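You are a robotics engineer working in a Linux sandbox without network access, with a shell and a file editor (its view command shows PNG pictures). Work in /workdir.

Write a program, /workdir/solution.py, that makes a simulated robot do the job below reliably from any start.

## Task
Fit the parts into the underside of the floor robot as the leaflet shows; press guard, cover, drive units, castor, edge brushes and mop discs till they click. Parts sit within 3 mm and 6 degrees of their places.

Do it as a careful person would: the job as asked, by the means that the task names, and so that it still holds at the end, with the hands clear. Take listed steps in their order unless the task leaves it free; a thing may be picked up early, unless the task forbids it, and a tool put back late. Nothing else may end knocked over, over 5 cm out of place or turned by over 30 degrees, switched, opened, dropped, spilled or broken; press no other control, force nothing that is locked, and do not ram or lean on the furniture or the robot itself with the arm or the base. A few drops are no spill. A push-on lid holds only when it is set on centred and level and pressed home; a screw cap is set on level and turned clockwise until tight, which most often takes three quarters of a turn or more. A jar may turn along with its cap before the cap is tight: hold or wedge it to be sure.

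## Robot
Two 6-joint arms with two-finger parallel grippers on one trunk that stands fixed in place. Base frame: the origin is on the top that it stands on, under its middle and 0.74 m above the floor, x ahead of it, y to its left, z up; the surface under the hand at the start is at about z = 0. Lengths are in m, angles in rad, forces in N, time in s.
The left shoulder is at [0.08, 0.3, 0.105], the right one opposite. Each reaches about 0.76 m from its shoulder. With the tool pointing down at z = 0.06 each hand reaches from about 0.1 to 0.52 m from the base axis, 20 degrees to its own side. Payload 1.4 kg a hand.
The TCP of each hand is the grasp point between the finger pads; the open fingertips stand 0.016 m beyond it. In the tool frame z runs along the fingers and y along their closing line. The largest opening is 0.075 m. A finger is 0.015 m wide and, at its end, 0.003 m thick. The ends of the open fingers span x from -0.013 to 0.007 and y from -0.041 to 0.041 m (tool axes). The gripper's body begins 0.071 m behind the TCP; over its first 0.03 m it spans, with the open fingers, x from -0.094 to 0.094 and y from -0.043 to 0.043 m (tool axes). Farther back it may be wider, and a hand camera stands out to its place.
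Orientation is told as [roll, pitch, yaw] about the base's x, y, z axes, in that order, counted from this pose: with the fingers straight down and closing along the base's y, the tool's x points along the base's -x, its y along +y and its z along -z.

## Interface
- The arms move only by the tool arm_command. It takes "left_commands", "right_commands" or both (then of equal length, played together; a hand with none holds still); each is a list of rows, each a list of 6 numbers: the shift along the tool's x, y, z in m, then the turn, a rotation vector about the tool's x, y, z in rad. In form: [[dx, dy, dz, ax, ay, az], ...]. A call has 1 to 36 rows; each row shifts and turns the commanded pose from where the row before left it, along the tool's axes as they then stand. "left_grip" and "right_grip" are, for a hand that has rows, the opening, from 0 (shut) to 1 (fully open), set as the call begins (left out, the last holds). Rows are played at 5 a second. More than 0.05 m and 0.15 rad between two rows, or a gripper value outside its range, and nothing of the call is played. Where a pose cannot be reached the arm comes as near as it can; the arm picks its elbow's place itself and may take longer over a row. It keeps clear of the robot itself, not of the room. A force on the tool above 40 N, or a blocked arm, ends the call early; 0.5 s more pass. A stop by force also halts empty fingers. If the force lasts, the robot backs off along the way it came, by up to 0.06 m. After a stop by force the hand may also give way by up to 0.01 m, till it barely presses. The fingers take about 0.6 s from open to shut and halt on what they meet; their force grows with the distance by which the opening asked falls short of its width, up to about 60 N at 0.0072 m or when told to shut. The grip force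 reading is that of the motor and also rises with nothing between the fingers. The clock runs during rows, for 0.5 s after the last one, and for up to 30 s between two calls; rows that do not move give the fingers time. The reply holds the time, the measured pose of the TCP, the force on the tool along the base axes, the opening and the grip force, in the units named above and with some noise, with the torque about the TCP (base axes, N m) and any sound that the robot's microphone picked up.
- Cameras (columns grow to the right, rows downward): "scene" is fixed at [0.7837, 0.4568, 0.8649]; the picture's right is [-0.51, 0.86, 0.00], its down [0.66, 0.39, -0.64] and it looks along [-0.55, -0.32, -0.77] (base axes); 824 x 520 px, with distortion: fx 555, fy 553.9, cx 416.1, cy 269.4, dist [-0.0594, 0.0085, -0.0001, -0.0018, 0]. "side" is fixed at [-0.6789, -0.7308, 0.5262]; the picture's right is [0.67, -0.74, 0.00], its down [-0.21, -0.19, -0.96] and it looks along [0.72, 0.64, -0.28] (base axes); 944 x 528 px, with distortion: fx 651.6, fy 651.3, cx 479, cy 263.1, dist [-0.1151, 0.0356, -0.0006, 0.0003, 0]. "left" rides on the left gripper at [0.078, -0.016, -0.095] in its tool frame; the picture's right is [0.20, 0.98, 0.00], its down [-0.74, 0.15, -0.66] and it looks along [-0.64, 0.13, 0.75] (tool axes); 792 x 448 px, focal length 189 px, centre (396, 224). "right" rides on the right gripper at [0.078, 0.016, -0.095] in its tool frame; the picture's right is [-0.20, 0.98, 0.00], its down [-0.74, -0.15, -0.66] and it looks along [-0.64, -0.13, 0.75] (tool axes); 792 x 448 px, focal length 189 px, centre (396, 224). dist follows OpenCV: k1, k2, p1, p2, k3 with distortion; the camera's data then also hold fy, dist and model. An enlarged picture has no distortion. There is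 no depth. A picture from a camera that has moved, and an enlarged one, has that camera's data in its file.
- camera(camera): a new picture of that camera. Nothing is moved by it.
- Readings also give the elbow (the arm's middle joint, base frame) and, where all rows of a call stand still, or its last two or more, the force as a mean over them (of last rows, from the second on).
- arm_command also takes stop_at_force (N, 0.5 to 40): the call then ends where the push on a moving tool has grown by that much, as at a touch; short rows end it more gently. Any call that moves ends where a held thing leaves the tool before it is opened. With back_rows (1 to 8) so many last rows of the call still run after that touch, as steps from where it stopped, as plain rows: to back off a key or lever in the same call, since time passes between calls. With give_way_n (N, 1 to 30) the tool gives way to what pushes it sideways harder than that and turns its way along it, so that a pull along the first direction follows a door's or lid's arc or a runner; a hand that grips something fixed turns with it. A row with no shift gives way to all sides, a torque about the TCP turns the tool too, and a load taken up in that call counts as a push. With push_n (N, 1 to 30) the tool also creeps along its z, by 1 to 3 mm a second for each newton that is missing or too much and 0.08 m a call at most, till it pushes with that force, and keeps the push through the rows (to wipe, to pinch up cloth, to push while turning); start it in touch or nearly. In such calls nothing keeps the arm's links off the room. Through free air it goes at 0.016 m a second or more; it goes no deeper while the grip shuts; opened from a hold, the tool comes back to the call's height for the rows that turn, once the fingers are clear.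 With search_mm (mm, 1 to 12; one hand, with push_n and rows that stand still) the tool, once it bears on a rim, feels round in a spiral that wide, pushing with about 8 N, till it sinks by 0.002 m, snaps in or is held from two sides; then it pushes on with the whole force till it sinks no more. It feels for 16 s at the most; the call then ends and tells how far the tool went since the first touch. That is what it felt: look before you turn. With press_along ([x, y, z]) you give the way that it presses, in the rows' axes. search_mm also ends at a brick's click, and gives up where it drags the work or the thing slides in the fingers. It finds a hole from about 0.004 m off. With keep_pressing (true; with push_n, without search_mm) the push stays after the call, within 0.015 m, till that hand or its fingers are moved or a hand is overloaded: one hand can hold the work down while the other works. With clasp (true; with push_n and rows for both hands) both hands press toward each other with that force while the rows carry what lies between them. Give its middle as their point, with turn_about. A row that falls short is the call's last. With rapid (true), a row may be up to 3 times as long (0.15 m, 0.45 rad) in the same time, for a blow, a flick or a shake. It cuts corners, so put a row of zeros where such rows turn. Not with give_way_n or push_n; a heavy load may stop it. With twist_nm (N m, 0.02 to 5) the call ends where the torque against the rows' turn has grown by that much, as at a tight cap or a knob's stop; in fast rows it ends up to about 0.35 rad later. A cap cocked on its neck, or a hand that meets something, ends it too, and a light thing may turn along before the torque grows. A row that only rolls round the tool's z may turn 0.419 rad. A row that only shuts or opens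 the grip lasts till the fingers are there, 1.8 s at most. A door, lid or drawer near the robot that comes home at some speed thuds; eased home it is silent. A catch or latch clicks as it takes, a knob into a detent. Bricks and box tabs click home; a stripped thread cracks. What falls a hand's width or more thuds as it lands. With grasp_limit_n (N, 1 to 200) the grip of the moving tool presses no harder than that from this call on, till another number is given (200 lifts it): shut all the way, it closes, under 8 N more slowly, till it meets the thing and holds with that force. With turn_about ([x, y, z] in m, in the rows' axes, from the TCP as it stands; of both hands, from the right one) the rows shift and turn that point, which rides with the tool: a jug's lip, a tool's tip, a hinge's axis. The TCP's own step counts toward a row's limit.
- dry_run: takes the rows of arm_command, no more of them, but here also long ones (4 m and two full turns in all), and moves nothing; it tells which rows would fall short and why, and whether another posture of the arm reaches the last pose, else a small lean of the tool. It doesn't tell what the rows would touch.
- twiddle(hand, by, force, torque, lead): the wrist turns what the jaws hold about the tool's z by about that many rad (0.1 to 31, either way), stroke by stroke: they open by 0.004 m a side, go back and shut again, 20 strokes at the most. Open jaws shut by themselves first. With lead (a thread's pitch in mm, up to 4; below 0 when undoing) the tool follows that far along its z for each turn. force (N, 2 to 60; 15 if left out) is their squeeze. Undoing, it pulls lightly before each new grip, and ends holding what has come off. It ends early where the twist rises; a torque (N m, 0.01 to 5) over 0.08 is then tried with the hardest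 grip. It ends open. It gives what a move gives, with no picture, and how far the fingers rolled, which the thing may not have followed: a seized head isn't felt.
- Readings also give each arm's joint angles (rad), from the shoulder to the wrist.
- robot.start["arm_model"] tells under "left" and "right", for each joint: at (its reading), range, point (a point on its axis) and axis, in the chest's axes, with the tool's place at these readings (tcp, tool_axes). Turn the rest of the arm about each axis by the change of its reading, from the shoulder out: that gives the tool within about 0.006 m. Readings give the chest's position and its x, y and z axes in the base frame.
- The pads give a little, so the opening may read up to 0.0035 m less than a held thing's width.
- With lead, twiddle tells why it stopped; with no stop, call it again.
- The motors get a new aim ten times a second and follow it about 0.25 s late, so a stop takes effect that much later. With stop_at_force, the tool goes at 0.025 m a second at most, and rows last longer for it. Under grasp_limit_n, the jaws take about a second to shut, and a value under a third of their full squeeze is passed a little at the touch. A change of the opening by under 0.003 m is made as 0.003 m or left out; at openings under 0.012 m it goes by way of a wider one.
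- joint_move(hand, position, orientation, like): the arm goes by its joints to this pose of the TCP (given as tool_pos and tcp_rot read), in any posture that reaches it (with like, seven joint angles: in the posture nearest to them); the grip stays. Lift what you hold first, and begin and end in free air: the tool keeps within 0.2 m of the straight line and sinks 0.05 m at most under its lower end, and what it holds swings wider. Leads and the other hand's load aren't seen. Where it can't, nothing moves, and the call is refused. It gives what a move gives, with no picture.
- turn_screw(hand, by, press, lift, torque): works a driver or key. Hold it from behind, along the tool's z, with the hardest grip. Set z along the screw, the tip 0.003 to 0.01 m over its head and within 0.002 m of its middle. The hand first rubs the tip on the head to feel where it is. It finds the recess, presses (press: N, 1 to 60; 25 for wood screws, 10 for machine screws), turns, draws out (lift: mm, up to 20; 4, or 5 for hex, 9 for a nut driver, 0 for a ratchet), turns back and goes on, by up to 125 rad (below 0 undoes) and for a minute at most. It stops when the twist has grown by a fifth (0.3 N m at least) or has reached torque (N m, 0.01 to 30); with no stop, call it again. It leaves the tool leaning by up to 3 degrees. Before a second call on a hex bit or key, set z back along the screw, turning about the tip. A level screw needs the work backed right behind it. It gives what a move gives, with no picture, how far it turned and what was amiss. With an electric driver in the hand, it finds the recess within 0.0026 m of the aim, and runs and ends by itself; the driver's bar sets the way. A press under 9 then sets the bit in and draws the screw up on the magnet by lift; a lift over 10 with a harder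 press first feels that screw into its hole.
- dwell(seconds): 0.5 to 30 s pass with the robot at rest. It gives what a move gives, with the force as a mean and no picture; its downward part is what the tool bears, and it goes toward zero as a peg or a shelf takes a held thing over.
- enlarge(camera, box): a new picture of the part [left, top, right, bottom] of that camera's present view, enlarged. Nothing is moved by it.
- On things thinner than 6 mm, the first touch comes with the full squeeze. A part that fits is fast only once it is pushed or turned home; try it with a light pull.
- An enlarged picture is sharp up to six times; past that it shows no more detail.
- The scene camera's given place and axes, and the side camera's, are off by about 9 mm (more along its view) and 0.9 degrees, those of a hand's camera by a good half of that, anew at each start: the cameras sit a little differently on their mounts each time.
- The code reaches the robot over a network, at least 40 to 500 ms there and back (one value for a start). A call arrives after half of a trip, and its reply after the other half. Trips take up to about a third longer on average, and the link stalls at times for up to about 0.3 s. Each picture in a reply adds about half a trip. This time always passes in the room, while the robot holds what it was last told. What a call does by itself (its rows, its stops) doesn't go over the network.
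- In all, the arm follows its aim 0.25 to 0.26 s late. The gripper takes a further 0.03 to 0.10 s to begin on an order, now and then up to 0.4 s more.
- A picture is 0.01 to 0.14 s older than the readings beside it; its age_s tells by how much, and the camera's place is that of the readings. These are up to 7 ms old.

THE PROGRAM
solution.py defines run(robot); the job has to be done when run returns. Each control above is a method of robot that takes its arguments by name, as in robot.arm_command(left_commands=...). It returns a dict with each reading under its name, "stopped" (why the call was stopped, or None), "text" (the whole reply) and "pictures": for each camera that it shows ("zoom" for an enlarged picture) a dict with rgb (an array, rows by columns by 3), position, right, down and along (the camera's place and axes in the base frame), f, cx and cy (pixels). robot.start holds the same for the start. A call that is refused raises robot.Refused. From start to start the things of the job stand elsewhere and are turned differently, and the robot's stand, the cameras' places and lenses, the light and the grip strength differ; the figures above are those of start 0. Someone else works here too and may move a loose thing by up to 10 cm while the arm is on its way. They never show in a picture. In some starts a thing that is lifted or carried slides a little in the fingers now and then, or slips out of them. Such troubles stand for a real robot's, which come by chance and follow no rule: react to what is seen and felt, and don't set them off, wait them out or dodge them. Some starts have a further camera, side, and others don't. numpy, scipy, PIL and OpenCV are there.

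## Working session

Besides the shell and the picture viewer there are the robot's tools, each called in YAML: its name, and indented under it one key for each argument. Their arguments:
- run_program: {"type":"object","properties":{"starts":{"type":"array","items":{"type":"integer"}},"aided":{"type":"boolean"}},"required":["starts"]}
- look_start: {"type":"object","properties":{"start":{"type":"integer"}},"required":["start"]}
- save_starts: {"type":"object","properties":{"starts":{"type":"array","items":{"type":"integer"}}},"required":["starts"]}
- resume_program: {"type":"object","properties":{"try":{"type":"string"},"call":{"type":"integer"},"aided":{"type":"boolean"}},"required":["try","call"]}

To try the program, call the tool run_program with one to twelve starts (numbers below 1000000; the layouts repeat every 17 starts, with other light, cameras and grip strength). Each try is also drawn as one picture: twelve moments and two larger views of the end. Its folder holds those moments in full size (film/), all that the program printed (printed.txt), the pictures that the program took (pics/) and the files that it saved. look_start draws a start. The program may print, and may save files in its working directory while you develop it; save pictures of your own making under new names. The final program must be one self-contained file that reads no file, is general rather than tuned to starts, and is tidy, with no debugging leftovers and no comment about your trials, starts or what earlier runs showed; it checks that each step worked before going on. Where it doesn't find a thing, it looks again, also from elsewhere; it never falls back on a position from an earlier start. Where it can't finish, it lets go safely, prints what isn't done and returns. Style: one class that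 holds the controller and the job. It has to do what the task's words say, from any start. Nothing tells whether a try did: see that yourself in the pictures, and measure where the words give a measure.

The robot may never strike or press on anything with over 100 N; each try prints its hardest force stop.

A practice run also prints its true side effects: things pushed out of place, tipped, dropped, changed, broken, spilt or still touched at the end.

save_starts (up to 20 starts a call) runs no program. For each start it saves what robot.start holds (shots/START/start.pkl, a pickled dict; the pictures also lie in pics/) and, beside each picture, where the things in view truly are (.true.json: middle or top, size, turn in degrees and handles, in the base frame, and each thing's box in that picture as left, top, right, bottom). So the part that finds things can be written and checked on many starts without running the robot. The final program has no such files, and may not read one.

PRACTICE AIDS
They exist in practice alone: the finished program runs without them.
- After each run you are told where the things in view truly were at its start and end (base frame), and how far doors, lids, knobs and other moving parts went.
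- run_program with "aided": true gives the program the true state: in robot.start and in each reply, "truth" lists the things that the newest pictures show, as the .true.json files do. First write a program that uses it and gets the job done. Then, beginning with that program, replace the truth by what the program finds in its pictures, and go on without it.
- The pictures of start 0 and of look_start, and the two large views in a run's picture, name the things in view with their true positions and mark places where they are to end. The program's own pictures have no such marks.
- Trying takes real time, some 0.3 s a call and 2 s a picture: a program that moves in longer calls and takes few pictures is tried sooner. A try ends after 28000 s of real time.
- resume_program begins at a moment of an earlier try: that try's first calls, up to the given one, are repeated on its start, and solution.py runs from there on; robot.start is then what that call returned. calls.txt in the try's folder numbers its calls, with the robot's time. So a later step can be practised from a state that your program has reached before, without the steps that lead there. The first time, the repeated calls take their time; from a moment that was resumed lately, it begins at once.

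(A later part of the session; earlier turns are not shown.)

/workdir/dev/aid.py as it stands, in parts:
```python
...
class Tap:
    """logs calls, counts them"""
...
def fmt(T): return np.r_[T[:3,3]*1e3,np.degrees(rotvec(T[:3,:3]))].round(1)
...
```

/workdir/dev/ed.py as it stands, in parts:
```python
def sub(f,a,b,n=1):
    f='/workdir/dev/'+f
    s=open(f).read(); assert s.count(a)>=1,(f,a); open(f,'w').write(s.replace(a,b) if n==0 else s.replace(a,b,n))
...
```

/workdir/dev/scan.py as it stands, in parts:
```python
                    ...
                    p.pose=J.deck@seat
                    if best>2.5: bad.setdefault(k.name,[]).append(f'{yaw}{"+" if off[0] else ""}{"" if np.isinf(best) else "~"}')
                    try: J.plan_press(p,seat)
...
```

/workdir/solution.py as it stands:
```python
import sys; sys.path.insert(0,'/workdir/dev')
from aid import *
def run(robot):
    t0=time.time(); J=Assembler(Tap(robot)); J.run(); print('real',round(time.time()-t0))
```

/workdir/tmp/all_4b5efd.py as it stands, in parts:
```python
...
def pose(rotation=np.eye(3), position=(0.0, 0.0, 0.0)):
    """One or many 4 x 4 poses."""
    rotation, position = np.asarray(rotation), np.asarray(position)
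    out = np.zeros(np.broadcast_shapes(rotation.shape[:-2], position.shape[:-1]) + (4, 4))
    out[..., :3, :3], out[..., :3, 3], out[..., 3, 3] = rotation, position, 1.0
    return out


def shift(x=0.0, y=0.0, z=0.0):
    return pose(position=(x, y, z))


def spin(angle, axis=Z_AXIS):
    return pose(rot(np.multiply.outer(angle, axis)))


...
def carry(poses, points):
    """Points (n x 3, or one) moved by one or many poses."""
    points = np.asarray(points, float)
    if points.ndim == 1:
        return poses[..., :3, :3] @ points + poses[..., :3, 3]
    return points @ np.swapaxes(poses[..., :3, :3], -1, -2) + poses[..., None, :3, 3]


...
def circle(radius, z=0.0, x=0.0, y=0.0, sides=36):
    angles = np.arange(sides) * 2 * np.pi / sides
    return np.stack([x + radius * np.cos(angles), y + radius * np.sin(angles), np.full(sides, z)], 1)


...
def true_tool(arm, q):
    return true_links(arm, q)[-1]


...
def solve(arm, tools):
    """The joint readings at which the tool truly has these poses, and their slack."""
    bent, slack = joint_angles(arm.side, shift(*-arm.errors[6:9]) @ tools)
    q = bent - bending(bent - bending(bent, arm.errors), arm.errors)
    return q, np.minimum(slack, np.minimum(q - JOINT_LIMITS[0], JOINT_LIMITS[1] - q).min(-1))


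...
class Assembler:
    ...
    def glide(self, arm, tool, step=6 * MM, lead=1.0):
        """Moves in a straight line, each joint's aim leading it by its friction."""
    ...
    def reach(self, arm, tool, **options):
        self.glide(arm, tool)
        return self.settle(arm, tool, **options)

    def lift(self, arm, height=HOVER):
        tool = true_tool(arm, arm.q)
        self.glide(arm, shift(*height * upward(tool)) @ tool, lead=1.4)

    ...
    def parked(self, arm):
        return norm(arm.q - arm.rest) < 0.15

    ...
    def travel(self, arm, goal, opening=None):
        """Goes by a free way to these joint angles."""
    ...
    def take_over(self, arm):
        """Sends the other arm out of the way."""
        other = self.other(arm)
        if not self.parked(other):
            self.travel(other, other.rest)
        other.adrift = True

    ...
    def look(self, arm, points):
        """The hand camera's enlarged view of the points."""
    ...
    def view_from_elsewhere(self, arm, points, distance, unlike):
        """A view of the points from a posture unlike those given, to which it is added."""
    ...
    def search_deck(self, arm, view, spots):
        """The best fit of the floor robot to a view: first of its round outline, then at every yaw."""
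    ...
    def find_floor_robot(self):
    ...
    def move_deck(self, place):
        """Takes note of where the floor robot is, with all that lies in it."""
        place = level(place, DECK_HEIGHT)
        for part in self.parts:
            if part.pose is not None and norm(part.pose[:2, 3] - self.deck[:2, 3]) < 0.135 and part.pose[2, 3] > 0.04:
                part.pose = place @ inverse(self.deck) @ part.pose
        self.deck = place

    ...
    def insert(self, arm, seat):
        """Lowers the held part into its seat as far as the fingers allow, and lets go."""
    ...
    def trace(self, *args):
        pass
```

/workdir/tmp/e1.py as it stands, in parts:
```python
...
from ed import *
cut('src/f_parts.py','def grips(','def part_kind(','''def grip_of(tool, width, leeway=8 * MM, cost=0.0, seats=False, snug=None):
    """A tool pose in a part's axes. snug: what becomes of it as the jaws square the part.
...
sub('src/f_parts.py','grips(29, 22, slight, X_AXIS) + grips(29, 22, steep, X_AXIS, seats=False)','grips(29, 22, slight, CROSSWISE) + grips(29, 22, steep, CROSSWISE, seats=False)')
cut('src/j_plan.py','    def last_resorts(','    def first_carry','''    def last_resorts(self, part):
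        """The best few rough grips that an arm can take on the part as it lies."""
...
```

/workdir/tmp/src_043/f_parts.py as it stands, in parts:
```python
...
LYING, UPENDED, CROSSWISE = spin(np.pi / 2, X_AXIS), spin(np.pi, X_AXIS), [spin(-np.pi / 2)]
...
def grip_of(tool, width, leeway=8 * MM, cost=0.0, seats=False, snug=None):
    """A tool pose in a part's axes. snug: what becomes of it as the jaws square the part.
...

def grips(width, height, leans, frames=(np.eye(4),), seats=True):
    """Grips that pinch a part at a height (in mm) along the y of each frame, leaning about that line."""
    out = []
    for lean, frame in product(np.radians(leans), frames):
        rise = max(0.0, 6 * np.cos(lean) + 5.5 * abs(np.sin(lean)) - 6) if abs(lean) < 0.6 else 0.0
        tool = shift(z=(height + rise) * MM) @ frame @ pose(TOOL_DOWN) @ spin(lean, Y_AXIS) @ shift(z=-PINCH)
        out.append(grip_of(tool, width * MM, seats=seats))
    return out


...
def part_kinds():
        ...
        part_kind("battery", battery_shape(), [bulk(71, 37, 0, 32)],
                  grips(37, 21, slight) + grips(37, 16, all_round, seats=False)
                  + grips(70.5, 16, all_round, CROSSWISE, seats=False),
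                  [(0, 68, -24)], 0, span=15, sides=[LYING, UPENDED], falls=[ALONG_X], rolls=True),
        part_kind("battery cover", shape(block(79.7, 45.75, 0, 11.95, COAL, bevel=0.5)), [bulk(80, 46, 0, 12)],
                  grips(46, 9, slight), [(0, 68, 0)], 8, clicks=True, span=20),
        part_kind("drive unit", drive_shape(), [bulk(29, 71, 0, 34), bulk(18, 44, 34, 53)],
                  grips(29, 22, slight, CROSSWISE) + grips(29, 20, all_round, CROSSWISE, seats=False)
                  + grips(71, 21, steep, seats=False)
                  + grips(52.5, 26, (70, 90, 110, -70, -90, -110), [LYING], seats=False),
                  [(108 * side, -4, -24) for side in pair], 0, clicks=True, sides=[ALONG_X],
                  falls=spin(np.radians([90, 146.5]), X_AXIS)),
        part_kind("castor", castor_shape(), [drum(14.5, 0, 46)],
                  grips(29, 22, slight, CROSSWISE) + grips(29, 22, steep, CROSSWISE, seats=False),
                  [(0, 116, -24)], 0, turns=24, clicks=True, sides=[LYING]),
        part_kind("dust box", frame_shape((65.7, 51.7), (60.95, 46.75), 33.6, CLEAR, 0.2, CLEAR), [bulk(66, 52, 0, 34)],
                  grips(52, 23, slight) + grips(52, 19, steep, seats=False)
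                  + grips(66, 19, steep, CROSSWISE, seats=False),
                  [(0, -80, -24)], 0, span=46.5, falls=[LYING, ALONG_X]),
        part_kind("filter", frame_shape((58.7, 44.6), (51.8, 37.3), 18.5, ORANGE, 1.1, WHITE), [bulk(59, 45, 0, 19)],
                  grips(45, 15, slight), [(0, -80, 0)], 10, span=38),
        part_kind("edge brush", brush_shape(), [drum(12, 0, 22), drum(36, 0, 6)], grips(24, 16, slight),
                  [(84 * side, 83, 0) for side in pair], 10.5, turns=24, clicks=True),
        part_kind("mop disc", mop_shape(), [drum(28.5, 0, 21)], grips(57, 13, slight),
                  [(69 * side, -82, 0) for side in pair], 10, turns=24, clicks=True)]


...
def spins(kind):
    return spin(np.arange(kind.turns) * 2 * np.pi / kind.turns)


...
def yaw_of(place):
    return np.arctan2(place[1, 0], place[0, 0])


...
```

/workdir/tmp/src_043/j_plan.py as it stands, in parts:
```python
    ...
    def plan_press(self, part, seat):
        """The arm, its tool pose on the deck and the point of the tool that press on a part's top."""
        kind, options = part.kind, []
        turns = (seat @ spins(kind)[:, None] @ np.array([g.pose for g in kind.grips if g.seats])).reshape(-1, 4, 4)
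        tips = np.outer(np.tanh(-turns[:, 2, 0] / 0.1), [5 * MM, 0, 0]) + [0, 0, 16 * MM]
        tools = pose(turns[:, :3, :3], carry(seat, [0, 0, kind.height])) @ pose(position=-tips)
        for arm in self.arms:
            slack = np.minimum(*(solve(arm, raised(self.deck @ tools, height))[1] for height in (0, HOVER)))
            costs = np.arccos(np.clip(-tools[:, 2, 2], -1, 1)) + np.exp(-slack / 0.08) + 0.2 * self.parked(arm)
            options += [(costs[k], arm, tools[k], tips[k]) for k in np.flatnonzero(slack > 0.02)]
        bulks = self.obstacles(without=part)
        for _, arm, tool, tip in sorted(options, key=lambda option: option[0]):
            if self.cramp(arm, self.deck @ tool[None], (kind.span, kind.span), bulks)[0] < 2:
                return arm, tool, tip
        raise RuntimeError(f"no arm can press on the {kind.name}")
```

```bash
cd /workdir/dev; cat > e.py <<'E'
from ed import *
f='src/f_parts.py'
sub(f,'def grips(width, height, leans, frames=(np.eye(4),), seats=True):','def grips(width, height, leans, frames=(np.eye(4),), seats=True, cost=0.0):')
sub(f,'grip_of(tool, width * MM, seats=seats)','grip_of(tool, width * MM, cost=cost, seats=seats)')
sub(f,'''                  + grips(71, 21, steep, seats=False)
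''','''                  + grips(71, 22, slight, cost=1.0) + grips(71, 21, steep, seats=False)
''')
sub(f,'''                  grips(45, 15, slight), [(0, -80, 0)], 10, span=38),''','''                  grips(45, 15, slight) + grips(59, 15, slight, CROSSWISE, cost=1.0), [(0, -80, 0)], 10, span=38),''')
sub(f,'''                  + grips(66, 19, steep, CROSSWISE, seats=False),''','''                  + grips(66, 23, slight, CROSSWISE, cost=1.0) + grips(66, 19, steep, CROSSWISE, seats=False),''')
f='src/j_plan.py'
sub(f,'''        kind, options = part.kind, []
        turns = (seat @ spins(kind)[:, None] @ np.array([g.pose for g in kind.grips if g.seats])).reshape(-1, 4, 4)
''','''        kind, options = part.kind, []
        holds = [grip for grip in kind.grips if grip.seats]
        turns = (seat @ spins(kind)[:, None] @ np.array([grip.pose for grip in holds])).reshape(-1, 4, 4)
''')
sub(f,''' + 0.2 * self.parked(arm)
            options''',''' + 0.2 * self.parked(arm)
            costs += np.tile([grip.cost for grip in holds], kind.turns)
            options''')
E
python e.py; sed -i 's/if best>2.5:/if best>3.5:/' scan.py; export OMP_NUM_THREADS=1 OPENBLAS_NUM_THREADS=1; (python scan.py 0 2 6 > ../tmp/o1 2>&1 &) ; python scan.py 1 4 5 > ../tmp/o2 2>&1; sleep 8; cat ../tmp/o1 ../tmp/o2
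cat > stub_turn.py <<'E'
import sys; sys.path.insert(0,'/workdir/dev')
from aid import *
TURNS={}
def turn_deck(J,by):
    """dev only: turns the floor robot by its roller bay, to practise on layouts that no start has"""
    target=yaw_of(J.deck)+by; home=J.deck[:3,3].copy()
    for _ in range(5):
        rest=(target-yaw_of(J.deck)+np.pi)%(2*np.pi)-np.pi; J.trace('turning',round(np.degrees(rest)),fmt(J.deck))
        if abs(rest)<0.1: break
        stroke=np.clip(rest,-1.0,1.0); play=np.sign(rest)*0.3; best=None
        for arm,s in product(J.arms,(1,-1)):
            T=lambda a,h,s=s: J.deck@shift(y=-.002)@spin(a)@shift(z=h)@spin(s*np.pi/2)@pose(TOOL_DOWN)
            sl=min(solve(arm,T(a,h))[1] for a in np.linspace(0,stroke+play,4) for h in (.007,.04))
            if best is None or sl>best[0]: best=sl,arm,T
        _,arm,T=best; J.take_over(arm); J.travel(arm,solve(arm,T(0,.04))[0],FULL_OPENING)
        J.reach(arm,T(0,.02)); J.reach(arm,T(0,.006),tries=2)
        J.glide(arm,shift(*np.clip(home-J.deck[:3,3],-.008,.008))@T(stroke+play,.006),step=4*MM); now=true_tool(arm,arm.q)
        J.glide(arm,spin(0)@now@spin(np.sign(rest)*0.15)); J.lift(arm,.04)
        J.view_from_elsewhere(arm,carry(J.deck,circle(.11,sides=12)),.25,[])
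        v=J.look(arm,carry(J.deck,circle(.18))); f=J.search_deck(arm,v,J.deck[:3,3]+np.mgrid[-4:5,-4:5,0:1].reshape(3,-1).T*.01)
        J.trace('robot',v,J.deck_model,f,J.deck)
        if f.quality>.45: J.move_deck(f.pose)
        else: J.find_floor_robot()
class Turned(Assembler):
    def prepare(s):
        super().prepare(); n=int(os.getcwd().split('start')[-1]); rng=np.random.default_rng(n)
        y=s.deck[1,3]; base=(rng.uniform(62,92) if y>0 else rng.uniform(88,118)) if n%3 else rng.uniform(150,165) if y>0 else rng.uniform(195,210)
        by=base if n%2 or not n%3 else base-180
        turn_deck(s,np.radians((by+180)%360-180)); s.trace('checkpoint'); print('turned to',fmt(s.deck)[[0,1,5]])
def run(robot):
    t0=time.time(); J=Turned(Tap(robot)); J.run(); print('real',round(time.time()-t0))
E
cd ..; python dev/chk.py; cp dev/stub_turn.py solution.py
```

```text
0 [0.34 0.17]
2 [ 0.34 -0.02]
6 [0.34 0.19]
1 [ 0.34 -0.13]
    press battery cover 30+
4 [0.34 0.09]
5 [ 0.34 -0.23]
unknown attrs set() unused {'Assembler', 'section', 'misfit'} lines 2064 long 0
```

```bash
cd /workdir; sed "s/print('turned to',fmt(s.deck)\[\[0,1,5\]\])/print('turned to',fmt(s.deck)[[0,1,5]],'by',by); raise LookupError('harness: turn only')/" dev/stub_turn.py > solution.py; tail -4 solution.py
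```

```text
        by=base if n%2 or not n%3 else base-180
        turn_deck(s,np.radians((by+180)%360-180)); s.trace('checkpoint'); print('turned to',fmt(s.deck)[[0,1,5]],'by',by); raise LookupError('harness: turn only')
def run(robot):
    t0=time.time(); J=Turned(Tap(robot)); J.run(); print('real',round(time.time()-t0))
```

run_program:
  starts: [332,335]

```text
start 332: the program ran to its end; ended at 373 s after 111 calls; force stops 0; side effects: none; picture: runs/044_start332/film.png
truly, at the start (base frame, m): floor robot middle [0.343, 0.17, 0.049], turned -90.0 degrees; brush roller middle [0.49, 0.524, 0.027], turned -22.0 degrees; battery pack middle [0.3, 0.385, 0.028], turned -90.0 degrees; dust box middle [0.33, -0.04, 0.029], turned -90.0 degrees; filter cassette middle [0.309, -0.198, 0.022], turned -85.0 degrees; roller guard middle [0.375, 0.44, 0.019], turned -90.0 degrees; battery cover middle [0.163, 0.4, 0.015], turned 68.0 degrees; drive unit middle [0.454, -0.052, 0.026], turned -101.0 degrees; edge brush middle [0.303, 0.558, 0.023], turned -96.0 degrees; mop disc middle [0.235, -0.035, 0.023], turned -90.0 degrees; drive unit middle [0.388, -0.09, 0.026], turned 177.0 degrees; edge brush middle [0.157, 0.571, 0.014], turned 174.0 degrees; mop disc middle [0.137, -0.031, 0.011], turned 176.0 degrees; ball castor middle [0.458, -0.168, 0.026], turned 176.0 degrees
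truly, at the end (base frame, m): floor robot middle [0.344, 0.178, 0.049], turned 161.0 degrees; brush roller middle [0.49, 0.524, 0.027], turned -22.0 degrees; battery pack middle [0.3, 0.385, 0.028], turned -90.0 degrees; dust box middle [0.33, -0.04, 0.029], turned -90.0 degrees; filter cassette middle [0.309, -0.198, 0.022], turned -85.0 degrees; roller guard middle [0.375, 0.44, 0.019], turned -90.0 degrees; battery cover middle [0.162, 0.4, 0.015], turned 69.0 degrees; drive unit middle [0.454, -0.052, 0.026], turned -102.0 degrees; edge brush middle [0.303, 0.558, 0.023], turned -96.0 degrees; mop disc middle [0.235, -0.035, 0.023], turned -90.0 degrees; drive unit middle [0.388, -0.091, 0.026], turned 177.0 degrees; edge brush middle [0.157, 0.572, 0.013], turned 173.0 degrees; mop disc middle [0.137, -0.031, 0.011], turned 176.0 degrees; ball castor middle [0.458, -0.168, 0.026], turned 176.0 degrees; floor robot board middle [0.335, 0.17, 0.006], turned -90.0 degrees
turned to [346.6 172.2 159.6] by -114.09696047084452
Stopping: harness: turn only.
Not fitted: brush roller, roller guard, battery, battery cover, drive unit, drive unit, castor, dust box, filter, edge brush, edge brush, mop disc, mop disc.
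real 127

start 335: the program ran to its end; ended at 304 s after 97 calls; force stops 0; side effects: none; picture: runs/044_start335/film.png
truly, at the start (base frame, m): floor robot middle [0.343, -0.23, 0.049], turned -90.0 degrees; brush roller middle [0.481, 0.084, 0.027], turned -144.0 degrees; battery pack middle [0.3, -0.015, 0.028], turned -90.0 degrees; dust box middle [0.352, -0.446, 0.029], turned -92.0 degrees; filter cassette middle [0.355, -0.575, 0.022], turned -23.0 degrees; roller guard middle [0.375, 0.04, 0.019], turned -90.0 degrees; battery cover middle [0.082, -0.117, 0.006], turned 99.0 degrees; drive unit middle [0.451, -0.433, 0.026], turned 103.0 degrees; edge brush middle [0.287, 0.1, 0.023], turned -90.0 degrees; mop disc middle [0.14, -0.511, 0.011], turned 76.0 degrees; drive unit middle [0.435, -0.49, 0.039], turned -90.0 degrees; edge brush middle [0.146, 0.042, 0.013], turned -23.0 degrees; mop disc middle [0.23, -0.488, 0.023], turned -168.0 degrees; ball castor middle [0.493, -0.567, 0.026], turned -121.0 degrees
truly, at the end (base frame, m): floor robot middle [0.343, -0.233, 0.049], turned 3.0 degrees; brush roller middle [0.481, 0.084, 0.027], turned -144.0 degrees; battery pack middle [0.3, -0.015, 0.028], turned -90.0 degrees; dust box middle [0.352, -0.446, 0.029], turned -91.0 degrees; filter cassette middle [0.355, -0.575, 0.022], turned -23.0 degrees; roller guard middle [0.375, 0.04, 0.019], turned -90.0 degrees; battery cover middle [0.082, -0.117, 0.006], turned 99.0 degrees; drive unit middle [0.451, -0.433, 0.026], turned 103.0 degrees; edge brush middle [0.287, 0.1, 0.023], turned -90.0 degrees; mop disc middle [0.14, -0.511, 0.011], turned 76.0 degrees; drive unit middle [0.435, -0.49, 0.039], turned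 -90.0 degrees; edge brush middle [0.145, 0.041, 0.013], turned -23.0 degrees; mop disc middle [0.23, -0.488, 0.023], turned -168.0 degrees; ball castor middle [0.493, -0.567, 0.026], turned -121.0 degrees; floor robot board middle [0.335, -0.23, 0.006], turned -90.0 degrees
turned to [ 343.5 -219.4    2.9] by 97.82989863347066
Stopping: harness: turn only.
Not fitted: brush roller, roller guard, battery, battery cover, drive unit, drive unit, castor, dust box, filter, edge brush, edge brush, mop disc, mop disc.
real 103
```

```bash
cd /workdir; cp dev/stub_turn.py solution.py
```

```text
(no output)
```

run_program:
  starts: [333,334,336,337,338,339,340,341,343,344,345,346]

```text
start 333: the program ran to its end; ended at 1857 s after 884 calls; force stops 0; side effects: none; picture: runs/045_start333/film.png
truly, at the start (base frame, m): floor robot middle [0.343, -0.23, 0.049], turned -90.0 degrees; brush roller middle [0.45, 0.04, 0.028], turned -90.0 degrees; battery pack middle [0.3, -0.015, 0.028], turned -90.0 degrees; dust box middle [0.33, -0.44, 0.029], turned -90.0 degrees; filter cassette middle [0.344, -0.591, 0.022], turned 16.0 degrees; roller guard middle [0.375, 0.04, 0.019], turned -90.0 degrees; battery cover middle [0.072, -0.111, 0.006], turned -47.0 degrees; drive unit middle [0.435, -0.42, 0.039], turned -90.0 degrees; edge brush middle [0.287, 0.1, 0.023], turned -90.0 degrees; mop disc middle [0.197, -0.445, 0.023], turned -150.0 degrees; drive unit middle [0.429, -0.634, 0.023], turned -90.0 degrees; edge brush middle [0.161, 0.095, 0.016], turned -26.0 degrees; mop disc middle [0.222, -0.544, 0.023], turned -36.0 degrees; ball castor middle [0.486, -0.549, 0.026], turned -127.0 degrees; floor robot board middle [0.335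, -0.23, 0.006], turned -90.0 degrees
truly, at the end (base frame, m): floor robot middle [0.334, -0.228, 0.049], turned 124.0 degrees; brush roller middle [0.335, -0.227, 0.076], turned 124.0 degrees; dust box middle [0.401, -0.184, 0.067], turned 123.0 degrees; filter cassette middle [0.401, -0.185, 0.084], turned -57.0 degrees; roller guard middle [0.336, -0.227, 0.081], turned 124.0 degrees; battery cover middle [0.277, -0.266, 0.08], turned 124.0 degrees; drive unit middle [0.278, -0.136, 0.077], turned -57.0 degrees; edge brush middle [0.311, -0.336, 0.085], turned -174.0 degrees; mop disc middle [0.364, -0.125, 0.085], turned -57.0 degrees; drive unit middle [0.397, -0.316, 0.077], turned 124.0 degrees; edge brush middle [0.215, -0.197, 0.085], turned -155.0 degrees; mop disc middle [0.441, -0.24, 0.085], turned 28.0 degrees; ball castor middle [0.238, -0.292, 0.073], turned 134.0 degrees; floor robot board middle [0.335, -0.23, 0.006], turned -90.0 degrees
turned to [ 343.9 -239.7  125.1]
All parts are fitted.
real 1925

start 334: the program ran to its end; ended at 1905 s after 901 calls; force stops 0; side effects: none; picture: runs/045_start334/film.png
truly, at the start (base frame, m): floor robot middle [0.343, 0.17, 0.049], turned -90.0 degrees; brush roller middle [0.503, 0.521, 0.025], turned -61.0 degrees; battery pack middle [0.3, 0.385, 0.028], turned -90.0 degrees; dust box middle [0.337, -0.034, 0.029], turned -81.0 degrees; filter cassette middle [0.345, -0.126, 0.022], turned -52.0 degrees; roller guard middle [0.384, 0.447, 0.019], turned -96.0 degrees; battery cover middle [0.13, 0.066, 0.006], turned 81.0 degrees; drive unit middle [0.435, -0.02, 0.039], turned -90.0 degrees; edge brush middle [0.287, 0.5, 0.023], turned -90.0 degrees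; mop disc middle [0.167, -0.031, 0.02], turned 116.0 degrees; drive unit middle [0.362, -0.232, 0.024], turned -90.0 degrees; edge brush middle [0.12, 0.46, 0.011], turned -125.0 degrees; mop disc middle [0.2, -0.146, 0.023], turned 126.0 degrees; ball castor middle [0.442, -0.1, 0.026], turned 127.0 degrees; floor robot board middle [0.335, 0.17, 0.006], turned -90.0 degrees; floor robot leaflet middle [0.609, 0.175, 0.133], turned -91.0 degrees
truly, at the end (base frame, m): floor robot middle [0.348, 0.182, 0.049], turned 171.0 degrees; brush roller middle [0.348, 0.184, 0.076], turned 171.0 degrees; battery pack middle [0.338, 0.114, 0.066], turned 171.0 degrees; dust box middle [0.36, 0.261, 0.067], turned -8.0 degrees; filter cassette middle [0.359, 0.261, 0.084], turned -8.0 degrees; roller guard middle [0.348, 0.184, 0.081], turned 171.0 degrees; battery cover middle [0.338, 0.115, 0.08], turned 170.0 degrees; drive unit middle [0.242, 0.202, 0.077], turned 172.0 degrees; edge brush middle [0.418, 0.095, 0.085], turned -174.0 degrees; mop disc middle [0.292, 0.273, 0.085], turned -23.0 degrees; drive unit middle [0.456, 0.17, 0.077], turned 171.0 degrees; edge brush middle [0.26, 0.113, 0.085], turned 91.0 degrees; mop disc middle [0.429, 0.253, 0.085], turned -108.0 degrees; ball castor middle [0.331, 0.067, 0.073], turned -162.0 degrees; floor robot board middle [0.335, 0.17, 0.006], turned -90.0 degrees
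turned to [353.3 169.5 171.7]
All parts are fitted.
real 1909

start 336: the program ran to its end; ended at 1857 s after 822 calls; force stops 0; side effects: none; picture: runs/045_start336/film.png
truly, at the start (base frame, m): floor robot middle [0.343, 0.17, 0.049], turned -90.0 degrees; brush roller middle [0.466, 0.536, 0.027], turned -69.0 degrees; battery pack middle [0.287, 0.409, 0.028], turned -81.0 degrees; dust box middle [0.33, -0.04, 0.029], turned -90.0 degrees; filter cassette middle [0.327, -0.18, 0.022], turned 79.0 degrees; roller guard middle [0.375, 0.44, 0.019], turned -90.0 degrees; battery cover middle [0.095, 0.466, 0.006], turned -85.0 degrees; drive unit middle [0.482, -0.027, 0.026], turned 0.0 degrees; edge brush middle [0.297, 0.521, 0.023], turned 157.0 degrees; mop disc middle [0.251, -0.03, 0.023], turned -15.0 degrees; drive unit middle [0.411, -0.084, 0.026], turned 29.0 degrees; edge brush middle [0.205, 0.364, 0.023], turned 151.0 degrees; mop disc middle [0.192, -0.144, 0.023], turned -63.0 degrees; ball castor middle [0.47, -0.13, 0.026], turned -132.0 degrees; teal card box right front ear middle [-0.027, 0.363, -0.103], turned to -0.0 degrees (shut 90.0, open 0.0); grey goods tray middle [0.082, -0.13, -0.099], turned -90.0 degrees
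truly, at the end (base frame, m): floor robot middle [0.336, 0.17, 0.049], turned 69.0 degrees; brush roller middle [0.338, 0.17, 0.076], turned 68.0 degrees; battery pack middle [0.273, 0.195, 0.066], turned 69.0 degrees; dust box middle [0.411, 0.14, 0.067], turned -111.0 degrees; filter cassette middle [0.411, 0.14, 0.084], turned 68.0 degrees; roller guard middle [0.338, 0.169, 0.081], turned -111.0 degrees; battery cover middle [0.273, 0.195, 0.08], turned -111.0 degrees; drive unit middle [0.301, 0.068, 0.077], turned 68.0 degrees; edge brush middle [0.298, 0.28, 0.085], turned 102.0 degrees; mop disc middle [0.438, 0.204, 0.085], turned 50.0 degrees; drive unit middle [0.38, 0.269, 0.077], turned 68.0 degrees; edge brush middle [0.235, 0.127, 0.085], turned 126.0 degrees; mop disc middle [0.388, 0.076, 0.085], turned -14.0 degrees; ball castor middle [0.229, 0.213, 0.073], turned -27.0 degrees; floor robot board middle [0.335, 0.17, 0.006], turned -90.0 degrees
truly, parts that move: teal card box right front ear turns from 90 (shut) to 0 (open) degrees: -0 at the start, -0 to -0 on the way, -0 at the end; teal card box right lid wing turns from 90 (shut) to 0 (open) degrees: 0 at the start, 0 to 0 on the way, 0 at the end; teal card box right side turns from 90 (shut) to 0 (open) degrees: 0 at the start, 0 to 0 on the way, 0 at the end; teal card box right back ear turns from 90 (shut) to 0 (open) degrees: 0 at the start, 0 to 0 on the way, 0 at the end
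turned to [348.2 161.6  65.6]
All parts are fitted.
real 2060

start 337: the program ran to its end; ended at 1536 s after 774 calls; force stops 0; side effects: none; picture: runs/045_start337/film.png
truly, at the start (base frame, m): floor robot middle [0.343, 0.17, 0.049], turned -90.0 degrees; brush roller middle [0.45, 0.44, 0.028], turned -90.0 degrees; battery pack middle [0.296, 0.362, 0.028], turned -70.0 degrees; dust box middle [0.33, -0.04, 0.029], turned -90.0 degrees; filter cassette middle [0.43, -0.102, 0.022], turned -156.0 degrees; roller guard middle [0.379, 0.478, 0.019], turned -96.0 degrees; battery cover middle [0.183, 0.363, 0.018], turned -92.0 degrees; drive unit middle [0.435, -0.02, 0.039], turned -90.0 degrees; edge brush middle [0.285, 0.487, 0.023], turned -102.0 degrees; mop disc middle [0.132, -0.025, 0.011], turned 175.0 degrees; drive unit middle [0.337, -0.231, 0.024], turned -90.0 degrees; edge brush middle [0.184, 0.485, 0.023], turned -146.0 degrees; mop disc middle [0.238, -0.1, 0.023], turned -11.0 degrees; ball castor middle [0.393, -0.188, 0.026], turned -110.0 degrees; floor robot board middle [0.335, 0.17, 0.006], turned -90.0 degrees; floor robot leaflet middle [0.605, 0.17, 0.133], turned -90.0 degrees
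truly, at the end (base frame, m): floor robot middle [0.337, 0.169, 0.049], turned -33.0 degrees; brush roller middle [0.336, 0.167, 0.076], turned -33.0 degrees; battery pack middle [0.373, 0.226, 0.066], turned -33.0 degrees; dust box middle [0.293, 0.101, 0.067], turned -33.0 degrees; filter cassette middle [0.293, 0.101, 0.084], turned -32.0 degrees; roller guard middle [0.336, 0.167, 0.081], turned 147.0 degrees; battery cover middle [0.374, 0.226, 0.08], turned 148.0 degrees; drive unit middle [0.244, 0.223, 0.077], turned -32.0 degrees; edge brush middle [0.45, 0.201, 0.085], turned -163.0 degrees; mop disc middle [0.235, 0.137, 0.085], turned 86.0 degrees; drive unit middle [0.426, 0.107, 0.077], turned -33.0 degrees; edge brush middle [0.318, 0.281, 0.085], turned 66.0 degrees; mop disc middle [0.351, 0.062, 0.085], turned 20.0 degrees; ball castor middle [0.4, 0.266, 0.073], turned -126.0 degrees; floor robot board middle [0.335, 0.17, 0.006], turned -90.0 degrees
turned to [329.3 159.2 -29.9]
All parts are fitted.
real 1677

start 338: the program ran to its end; ended at 2195 s after 937 calls; force stops 0; side effects: none; picture: runs/045_start338/film.png
truly, at the start (base frame, m): floor robot middle [0.338, 0.171, 0.049], turned -91.0 degrees; brush roller middle [0.447, 0.44, 0.028], turned -91.0 degrees; battery pack middle [0.297, 0.387, 0.028], turned -91.0 degrees; dust box middle [0.312, -0.04, 0.029], turned -100.0 degrees; filter cassette middle [0.392, -0.099, 0.022], turned -174.0 degrees; roller guard middle [0.372, 0.441, 0.019], turned -91.0 degrees; battery cover middle [0.152, 0.463, 0.014], turned -122.0 degrees; drive unit middle [0.458, -0.021, 0.026], turned 165.0 degrees; edge brush middle [0.284, 0.531, 0.023], turned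 -121.0 degrees; mop disc middle [0.152, -0.018, 0.018], turned -73.0 degrees; drive unit middle [0.333, -0.24, 0.018], turned -91.0 degrees; edge brush middle [0.141, 0.565, 0.013], turned -147.0 degrees; mop disc middle [0.152, -0.148, 0.018], turned 144.0 degrees; ball castor middle [0.474, -0.131, 0.026], turned -150.0 degrees; floor robot board middle [0.33, 0.171, 0.006], turned -91.0 degrees; floor robot leaflet middle [0.605, 0.17, 0.133], turned -90.0 degrees
truly, at the end (base frame, m): floor robot middle [0.339, 0.179, 0.049], turned 178.0 degrees; brush roller middle [0.338, 0.181, 0.076], turned 178.0 degrees; battery pack middle [0.336, 0.111, 0.066], turned 178.0 degrees; dust box middle [0.341, 0.258, 0.067], turned -2.0 degrees; filter cassette middle [0.34, 0.257, 0.084], turned 178.0 degrees; roller guard middle [0.339, 0.181, 0.081], turned 178.0 degrees; battery cover middle [0.336, 0.111, 0.08], turned -2.0 degrees; drive unit middle [0.231, 0.186, 0.077], turned -2.0 degrees; edge brush middle [0.422, 0.101, 0.085], turned 165.0 degrees; mop disc middle [0.272, 0.263, 0.085], turned 138.0 degrees; drive unit middle [0.447, 0.179, 0.077], turned 178.0 degrees; edge brush middle [0.25, 0.091, 0.085], turned -11.0 degrees; mop disc middle [0.41, 0.258, 0.085], turned 11.0 degrees; ball castor middle [0.335, 0.063, 0.073], turned -97.0 degrees; floor robot board middle [0.33, 0.171, 0.006], turned -91.0 degrees
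truly, parts that move: teal card box right back ear turns from 90 (shut) to 0 (open) degrees: 0 at the start, 0 to 0 on the way, 0 at the end; teal card box right front ear turns from 90 (shut) to 0 (open) degrees: -0 at the start, -0 to -0 on the way, -0 at the end; teal card box right side turns from 90 (shut) to 0 (open) degrees: 0 at the start, 0 to 0 on the way, 0 at the end
turned to [ 341.3  176.9 -179.2]
Trying again: the roller guard is not where it was.
Trying again: the fingers do not get around the drive unit.
Trying again: the right arm was stopped on its way.
Trying again: the drive unit is not where it was.
All parts are fitted.
real 2187

start 339: the program ran to its end; ended at 1992 s after 923 calls; force stops 0; side effects: none; picture: runs/045_start339/film.png
truly, at the start (base frame, m): floor robot middle [0.343, -0.23, 0.049], turned -90.0 degrees; brush roller middle [0.5, 0.107, 0.026], turned 132.0 degrees; battery pack middle [0.303, 0.046, 0.028], turned -67.0 degrees; dust box middle [0.33, -0.44, 0.029], turned -90.0 degrees; filter cassette middle [0.351, -0.617, 0.022], turned 42.0 degrees; roller guard middle [0.375, 0.04, 0.019], turned -90.0 degrees; battery cover middle [0.143, -0.034, 0.013], turned 154.0 degrees; drive unit middle [0.456, -0.418, 0.026], turned 35.0 degrees; edge brush middle [0.292, 0.138, 0.023], turned -82.0 degrees; mop disc middle [0.139, -0.523, 0.011], turned -41.0 degrees; drive unit middle [0.444, -0.635, 0.023], turned -90.0 degrees; edge brush middle [0.205, 0.112, 0.023], turned 54.0 degrees; mop disc middle [0.253, -0.564, 0.023], turned 140.0 degrees; ball castor middle [0.385, -0.517, 0.026], turned 114.0 degrees; floor robot board middle [0.335, -0.23, 0.006], turned -90.0 degrees
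truly, at the end (base frame, m): floor robot middle [0.335, -0.224, 0.049], turned 114.0 degrees; brush roller middle [0.337, -0.224, 0.076], turned 114.0 degrees; battery pack middle [0.272, -0.252, 0.066], turned 114.0 degrees; dust box middle [0.408, -0.193, 0.067], turned 114.0 degrees; filter cassette middle [0.407, -0.193, 0.084], turned -66.0 degrees; roller guard middle [0.337, -0.224, 0.081], turned 114.0 degrees; battery cover middle [0.273, -0.252, 0.08], turned -66.0 degrees; drive unit middle [0.295, -0.124, 0.077], turned -67.0 degrees; edge brush middle [0.23, -0.175, 0.085], turned 136.0 degrees; mop disc middle [0.382, -0.128, 0.085], turned 56.0 degrees; drive unit middle [0.382, -0.322, 0.077], turned 113.0 degrees; edge brush middle [0.286, -0.339, 0.085], turned -57.0 degrees; mop disc middle [0.438, -0.255, 0.085], turned -166.0 degrees; ball castor middle [0.229, -0.271, 0.073], turned 120.0 degrees; floor robot board middle [0.335, -0.23, 0.006], turned -90.0 degrees
turned to [ 337.4 -230.5  113.2]
Trying again: the drive unit is not where it was.
All parts are fitted.
real 1941

start 340: the program ran to its end; ended at 1710 s after 789 calls; force stops 0; side effects: none; picture: runs/045_start340/film.png
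truly, at the start (base frame, m): floor robot middle [0.343, 0.17, 0.049], turned -90.0 degrees; brush roller middle [0.455, 0.416, 0.028], turned 101.0 degrees; battery pack middle [0.292, 0.421, 0.028], turned 178.0 degrees; dust box middle [0.33, -0.04, 0.029], turned -90.0 degrees; filter cassette middle [0.485, -0.18, 0.022], turned -17.0 degrees; roller guard middle [0.375, 0.44, 0.019], turned -90.0 degrees; battery cover middle [0.195, 0.39, 0.018], turned 149.0 degrees; drive unit middle [0.435, -0.02, 0.039], turned -90.0 degrees; edge brush middle [0.287, 0.5, 0.023], turned -90.0 degrees; mop disc middle [0.144, -0.072, 0.011], turned -118.0 degrees; drive unit middle [0.427, -0.09, 0.026], turned 44.0 degrees; edge brush middle [0.207, 0.534, 0.023], turned -81.0 degrees; mop disc middle [0.256, -0.038, 0.023], turned -6.0 degrees; ball castor middle [0.382, -0.191, 0.026], turned -141.0 degrees; floor robot board middle [0.335, 0.17, 0.006], turned -90.0 degrees; floor robot leaflet middle [0.612, 0.173, 0.133], turned -91.0 degrees
truly, at the end (base frame, m): floor robot middle [0.342, 0.176, 0.049], turned 179.0 degrees; brush roller middle [0.342, 0.178, 0.076], turned 179.0 degrees; battery pack middle [0.34, 0.109, 0.066], turned 179.0 degrees; dust box middle [0.343, 0.256, 0.067], turned -1.0 degrees; filter cassette middle [0.343, 0.256, 0.084], turned 179.0 degrees; roller guard middle [0.342, 0.178, 0.081], turned 179.0 degrees; battery cover middle [0.34, 0.108, 0.08], turned -1.0 degrees; drive unit middle [0.234, 0.182, 0.077], turned 178.0 degrees; edge brush middle [0.422, 0.099, 0.085], turned -166.0 degrees; mop disc middle [0.275, 0.26, 0.085], turned 16.0 degrees; drive unit middle [0.45, 0.178, 0.077], turned 179.0 degrees; edge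 brush middle [0.253, 0.102, 0.085], turned -156.0 degrees; mop disc middle [0.413, 0.256, 0.085], turned 52.0 degrees; ball castor middle [0.339, 0.06, 0.073], turned -35.0 degrees; floor robot board middle [0.335, 0.17, 0.006], turned -90.0 degrees
turned to [346.8 198.1 178.5]
Trying again: the drive unit is not where it was.
All parts are fitted.
real 1691

start 341: the program ran to its end; ended at 2869 s after 709 calls; force stops 0; side effects: none; picture: runs/045_start341/film.png
truly, at the start (base frame, m): floor robot middle [0.337, -0.132, 0.049], turned -91.0 degrees; brush roller middle [0.5, 0.19, 0.025], turned -109.0 degrees; battery pack middle [0.297, 0.083, 0.028], turned -91.0 degrees; dust box middle [0.334, -0.329, 0.029], turned -179.0 degrees; filter cassette middle [0.454, -0.394, 0.022], turned -27.0 degrees; roller guard middle [0.373, 0.137, 0.019], turned -91.0 degrees; battery cover middle [0.167, 0.085, 0.017], turned 18.0 degrees; drive unit middle [0.426, -0.324, 0.039], turned -91.0 degrees; edge brush middle [0.293, 0.221, 0.023], turned -118.0 degrees; mop disc middle [0.223, -0.467, 0.023], turned -178.0 degrees; drive unit middle [0.495, -0.511, 0.024], turned -9.0 degrees; edge brush middle [0.186, 0.249, 0.023], turned 122.0 degrees; mop disc middle [0.137, -0.443, 0.011], turned 72.0 degrees; ball castor middle [0.309, -0.425, 0.026], turned 59.0 degrees; floor robot board middle [0.329, -0.132, 0.006], turned -91.0 degrees
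truly, at the end (base frame, m): floor robot middle [0.337, -0.14, 0.049], turned 9.0 degrees; brush roller middle [0.501, 0.19, 0.025], turned -109.0 degrees; battery pack middle [0.297, 0.083, 0.028], turned -91.0 degrees; dust box middle [0.334, -0.329, 0.029], turned -179.0 degrees; filter cassette middle [0.454, -0.394, 0.022], turned -27.0 degrees; roller guard middle [0.373, 0.137, 0.019], turned -91.0 degrees; battery cover middle [0.167, 0.085, 0.017], turned 18.0 degrees; drive unit middle [0.427, -0.324, 0.039], turned -91.0 degrees; edge brush middle [0.293, 0.221, 0.023], turned -118.0 degrees; mop disc middle [0.223, -0.467, 0.023], turned -178.0 degrees; drive unit middle [0.495, -0.511, 0.024], turned -9.0 degrees; edge brush middle [0.186, 0.249, 0.023], turned 122.0 degrees; mop disc middle [0.137, -0.443, 0.011], turned 72.0 degrees; ball castor middle [0.31, -0.424, 0.026], turned 60.0 degrees
turned to [ 328.3 -167.2    7.8]
Trying again: the brush roller cannot be brought to its place as it lies.
Trying again: the brush roller cannot be brought to its place as it lies.
Trying again: the brush roller cannot be brought to its place as it lies.
Trying again: the brush roller cannot be brought to its place as it lies.
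Trying again: the brush roller cannot be brought to its place as it lies.
Trying again: the brush roller cannot be brought to its place as it lies.
Trying again: the brush roller cannot be brought to its place as it lies.
Trying again: the brush roller cannot be brought to its place as it lies.
Trying again: the brush roller cannot be brought to its place as it lies.
Trying again: the brush roller cannot be brought to its place as it lies.
Trying again: the brush roller cannot be brought to its place as it lies.
Trying again: the brush roller cannot be brought to its place as it lies.
Trying again: the brush roller cannot be brought to its place as it lies.
Trying again: the brush roller cannot be brought to its place as it lies.
Trying again: the brush roller cannot be brought to its place as it lies.
Trying again: the brush roller cannot be brought to its place as it lies.
Trying again: the brush roller cannot be brought to its place as it lies.
Trying again: the brush roller cannot be brought to its place as it lies.
Trying again: the brush roller cannot be brought to its place as it lies.
Trying again: the brush roller cannot be brought to its place as it lies.
Trying again: the brush roller cannot be brought to its place as it lies.
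Trying again: the brush roller cannot be brought to its place as it lies.
Trying again: the brush roller cannot be brought to its place as it lies.
Trying again: the brush roller cannot be brought to its place as it lies.
Trying again: the brush roller cannot be brought to its place as it lies.
Trying again: the brush roller cannot be brought to its place as it lies.
Trying again: the brush roller cannot be brought to its place as it lies.
Trying again: the brush roller cannot be brought to its place as it lies.
Trying again: the brush roller cannot be brought to its place as it lies.
Trying again: the brush roller cannot be brought to its place as it lies.
Stopping: the brush roller could not be fitted.
Not fitted: brush roller, roller guard, battery, battery cover, drive unit, drive unit, castor, dust box, filter, edge brush, edge brush, mop disc, mop disc.
real 2437

start 343: the program ran to its end; ended at 1748 s after 842 calls; force stops 0; side effects: none; picture: runs/045_start343/film.png
truly, at the start (base frame, m): floor robot middle [0.343, 0.17, 0.049], turned -90.0 degrees; brush roller middle [0.505, 0.442, 0.025], turned -155.0 degrees; battery pack middle [0.3, 0.385, 0.028], turned -90.0 degrees; dust box middle [0.33, -0.04, 0.029], turned -90.0 degrees; filter cassette middle [0.345, -0.147, 0.022], turned -157.0 degrees; roller guard middle [0.375, 0.44, 0.019], turned -90.0 degrees; battery cover middle [0.207, 0.362, 0.018], turned -163.0 degrees; drive unit middle [0.435, -0.02, 0.039], turned -90.0 degrees; edge brush middle [0.306, 0.521, 0.023], turned 83.0 degrees; mop disc middle [0.199, -0.17, 0.023], turned 79.0 degrees; drive unit middle [0.414, -0.218, 0.026], turned -94.0 degrees; edge brush middle [0.187, 0.51, 0.023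], turned -169.0 degrees; mop disc middle [0.123, -0.046, 0.011], turned 61.0 degrees; ball castor middle [0.487, -0.131, 0.026], turned 67.0 degrees; floor robot board middle [0.335, 0.17, 0.006], turned -90.0 degrees; floor robot leaflet middle [0.605, 0.17, 0.133], turned -90.0 degrees
truly, at the end (base frame, m): floor robot middle [0.337, 0.17, 0.049], turned -11.0 degrees; brush roller middle [0.337, 0.169, 0.076], turned -11.0 degrees; battery pack middle [0.351, 0.237, 0.066], turned 169.0 degrees; dust box middle [0.321, 0.092, 0.067], turned -11.0 degrees; filter cassette middle [0.321, 0.093, 0.084], turned 169.0 degrees; roller guard middle [0.337, 0.168, 0.081], turned 169.0 degrees; battery cover middle [0.351, 0.237, 0.08], turned -11.0 degrees; drive unit middle [0.231, 0.187, 0.077], turned 168.0 degrees; edge brush middle [0.279, 0.269, 0.085], turned 100.0 degrees; mop disc middle [0.389, 0.076, 0.085], turned -114.0 degrees; drive unit middle [0.442, 0.145, 0.077], turned 168.0 degrees; edge brush middle [0.431, 0.241, 0.085], turned -138.0 degrees; mop disc middle [0.254, 0.103, 0.085], turned -101.0 degrees; ball castor middle [0.36, 0.284, 0.073], turned 34.0 degrees; floor robot board middle [0.335, 0.17, 0.006], turned -90.0 degrees
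turned to [339.1 169.7 -12.7]
All parts are fitted.
real 1793

start 344: the program ran to its end; ended at 1762 s after 856 calls; force stops 0; side effects: none; picture: runs/045_start344/film.png
truly, at the start (base frame, m): floor robot middle [0.339, 0.09, 0.049], turned -90.0 degrees; brush roller middle [0.444, 0.361, 0.028], turned -90.0 degrees; battery pack middle [0.295, 0.305, 0.028], turned -90.0 degrees; dust box middle [0.327, -0.12, 0.029], turned -90.0 degrees; filter cassette middle [0.385, -0.209, 0.022], turned -96.0 degrees; roller guard middle [0.367, 0.402, 0.019], turned 86.0 degrees; battery cover middle [0.02, 0.159, 0.006], turned -113.0 degrees; drive unit middle [0.432, -0.099, 0.039], turned -90.0 degrees; edge brush middle [0.286, 0.436, 0.023], turned 77.0 degrees; mop disc middle [0.143, -0.219, 0.011], turned -110.0 degrees; drive unit middle [0.466, -0.151, 0.026], turned 74.0 degrees; edge brush middle [0.175, 0.46, 0.023], turned -58.0 degrees; mop disc middle [0.24, -0.138, 0.023], turned 76.0 degrees; ball castor middle [0.508, -0.345, 0.014], turned -71.0 degrees; floor robot board middle [0.331, 0.09, 0.006], turned -90.0 degrees; floor robot leaflet middle [0.605, 0.07, 0.133], turned -90.0 degrees
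truly, at the end (base frame, m): floor robot middle [0.342, 0.097, 0.049], turned 179.0 degrees; brush roller middle [0.341, 0.099, 0.076], turned 179.0 degrees; battery pack middle [0.34, 0.03, 0.066], turned 179.0 degrees; dust box middle [0.342, 0.177, 0.067], turned -1.0 degrees; filter cassette middle [0.342, 0.177, 0.084], turned -1.0 degrees; roller guard middle [0.342, 0.099, 0.081], turned -1.0 degrees; battery cover middle [0.34, 0.029, 0.08], turned -1.0 degrees; drive unit middle [0.234, 0.103, 0.077], turned -1.0 degrees; edge brush middle [0.426, 0.005, 0.085], turned 15.0 degrees; mop disc middle [0.412, 0.178, 0.085], turned -100.0 degrees; drive unit middle [0.45, 0.099, 0.077], turned 179.0 degrees; mop disc middle [0.274, 0.18, 0.085], turned -107.0 degrees; ball castor middle [0.339, -0.019, 0.073], turned 116.0 degrees
turned to [340.1 113.  176.7]
Trying again: the battery cover is not where it was.
All parts are fitted.
real 1941

start 345: the program ran to its end; ended at 1756 s after 846 calls; force stops 0; side effects: none; picture: runs/045_start345/film.png
truly, at the start (base frame, m): floor robot middle [0.343, -0.23, 0.049], turned -90.0 degrees; brush roller middle [0.45, 0.04, 0.028], turned -90.0 degrees; battery pack middle [0.29, 0.014, 0.028], turned 12.0 degrees; dust box middle [0.361, -0.416, 0.029], turned 90.0 degrees; filter cassette middle [0.376, -0.502, 0.022], turned -109.0 degrees; roller guard middle [0.374, 0.078, 0.019], turned 95.0 degrees; battery cover middle [0.165, -0.007, 0.016], turned -17.0 degrees; drive unit middle [0.435, -0.42, 0.039], turned -90.0 degrees; edge brush middle [0.287, 0.1, 0.023], turned -90.0 degrees; mop disc middle [0.128, -0.479, 0.011], turned 54.0 degrees; drive unit middle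 [0.322, -0.625, 0.026], turned -87.0 degrees; edge brush middle [0.136, 0.093, 0.011], turned 149.0 degrees; mop disc middle [0.223, -0.474, 0.023], turned -40.0 degrees; ball castor middle [0.61, -0.57, 0.014], turned -3.0 degrees; floor robot board middle [0.335, -0.23, 0.006], turned -90.0 degrees; floor robot leaflet middle [0.605, -0.23, 0.133], turned -90.0 degrees
truly, at the end (base frame, m): floor robot middle [0.332, -0.226, 0.049], turned 120.0 degrees; brush roller middle [0.334, -0.225, 0.076], turned 120.0 degrees; battery pack middle [0.273, -0.26, 0.066], turned -60.0 degrees; dust box middle [0.401, -0.185, 0.067], turned -60.0 degrees; filter cassette middle [0.402, -0.185, 0.084], turned -60.0 degrees; roller guard middle [0.334, -0.225, 0.081], turned -60.0 degrees; battery cover middle [0.273, -0.26, 0.08], turned 120.0 degrees; drive unit middle [0.281, -0.13, 0.077], turned -60.0 degrees; edge brush middle [0.225, -0.191, 0.085], turned 123.0 degrees; mop disc middle [0.368, -0.125, 0.085], turned 148.0 degrees; drive unit middle [0.39, -0.317, 0.077], turned 120.0 degrees; edge brush middle [0.308, -0.345, 0.085], turned 50.0 degrees; mop disc middle [0.438, -0.244, 0.085], turned 9.0 degrees; ball castor middle [0.232, -0.284, 0.073], turned -35.0 degrees; floor robot board middle [0.335, -0.23, 0.006], turned -90.0 degrees
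truly, parts that move: teal card box right front ear turns from 90 (shut) to 0 (open) degrees: -0 at the start, -0 to -0 on the way, -0 at the end; teal card box right back ear turns from 90 (shut) to 0 (open) degrees: 0 at the start, 0 to 0 on the way, 0 at the end; teal card box right side turns from 90 (shut) to 0 (open) degrees: 0 at the start, 0 to 0 on the way, 0 at the end; teal card box right lid wing turns from 90 (shut) to 0 (open) degrees: 0 at the start, 0 to 0 on the way, 0 at the end
turned to [ 371.  -231.   124.2]
All parts are fitted.
real 1917

start 346: the program ran to its end; ended at 2185 s after 888 calls; force stops 0; side effects: none; picture: runs/045_start346/film.png
truly, at the start (base frame, m): floor robot middle [0.342, 0.193, 0.049], turned -90.0 degrees; brush roller middle [0.498, 0.512, 0.026], turned -58.0 degrees; battery pack middle [0.302, 0.43, 0.028], turned 77.0 degrees; dust box middle [0.33, -0.017, 0.029], turned -90.0 degrees; filter cassette middle [0.359, -0.139, 0.022], turned 104.0 degrees; roller guard middle [0.373, 0.463, 0.019], turned -90.0 degrees; battery cover middle [0.133, 0.429, 0.012], turned -26.0 degrees; drive unit middle [0.458, 0.013, 0.026], turned 58.0 degrees; edge brush middle [0.285, 0.523, 0.023], turned -90.0 degrees; mop disc middle [0.141, -0.033, 0.011], turned 106.0 degrees; drive unit middle [0.485, -0.159, 0.026], turned -50.0 degrees; edge brush middle [0.15, 0.54, 0.013], turned 8.0 degrees; mop disc middle [0.165, -0.154, 0.019], turned -110.0 degrees; ball castor middle [0.298, -0.091, 0.026], turned 77.0 degrees
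truly, at the end (base frame, m): floor robot middle [0.341, 0.198, 0.049], turned 164.0 degrees; brush roller middle [0.342, 0.2, 0.076], turned 164.0 degrees; battery pack middle [0.322, 0.133, 0.066], turned -16.0 degrees; dust box middle [0.365, 0.275, 0.067], turned -16.0 degrees; filter cassette middle [0.365, 0.275, 0.084], turned 164.0 degrees; roller guard middle [0.342, 0.2, 0.081], turned 164.0 degrees; battery cover middle [0.322, 0.132, 0.08], turned 164.0 degrees; drive unit middle [0.239, 0.232, 0.077], turned -16.0 degrees; edge brush middle [0.395, 0.101, 0.085], turned -151.0 degrees; mop disc middle [0.298, 0.296, 0.085], turned 75.0 degrees; drive unit middle [0.446, 0.171, 0.077], turned 164.0 degrees; edge brush middle [0.242, 0.148, 0.085], turned 147.0 degrees; mop disc middle [0.431, 0.257, 0.085], turned 33.0 degrees; ball castor middle [0.309, 0.086, 0.073], turned 63.0 degrees; floor robot board middle [0.334, 0.193, 0.006], turned -90.0 degrees
turned to [348.  206.3 163.7]
Trying again: the fingers do not get around the battery cover.
All parts are fitted.
real 2068
```

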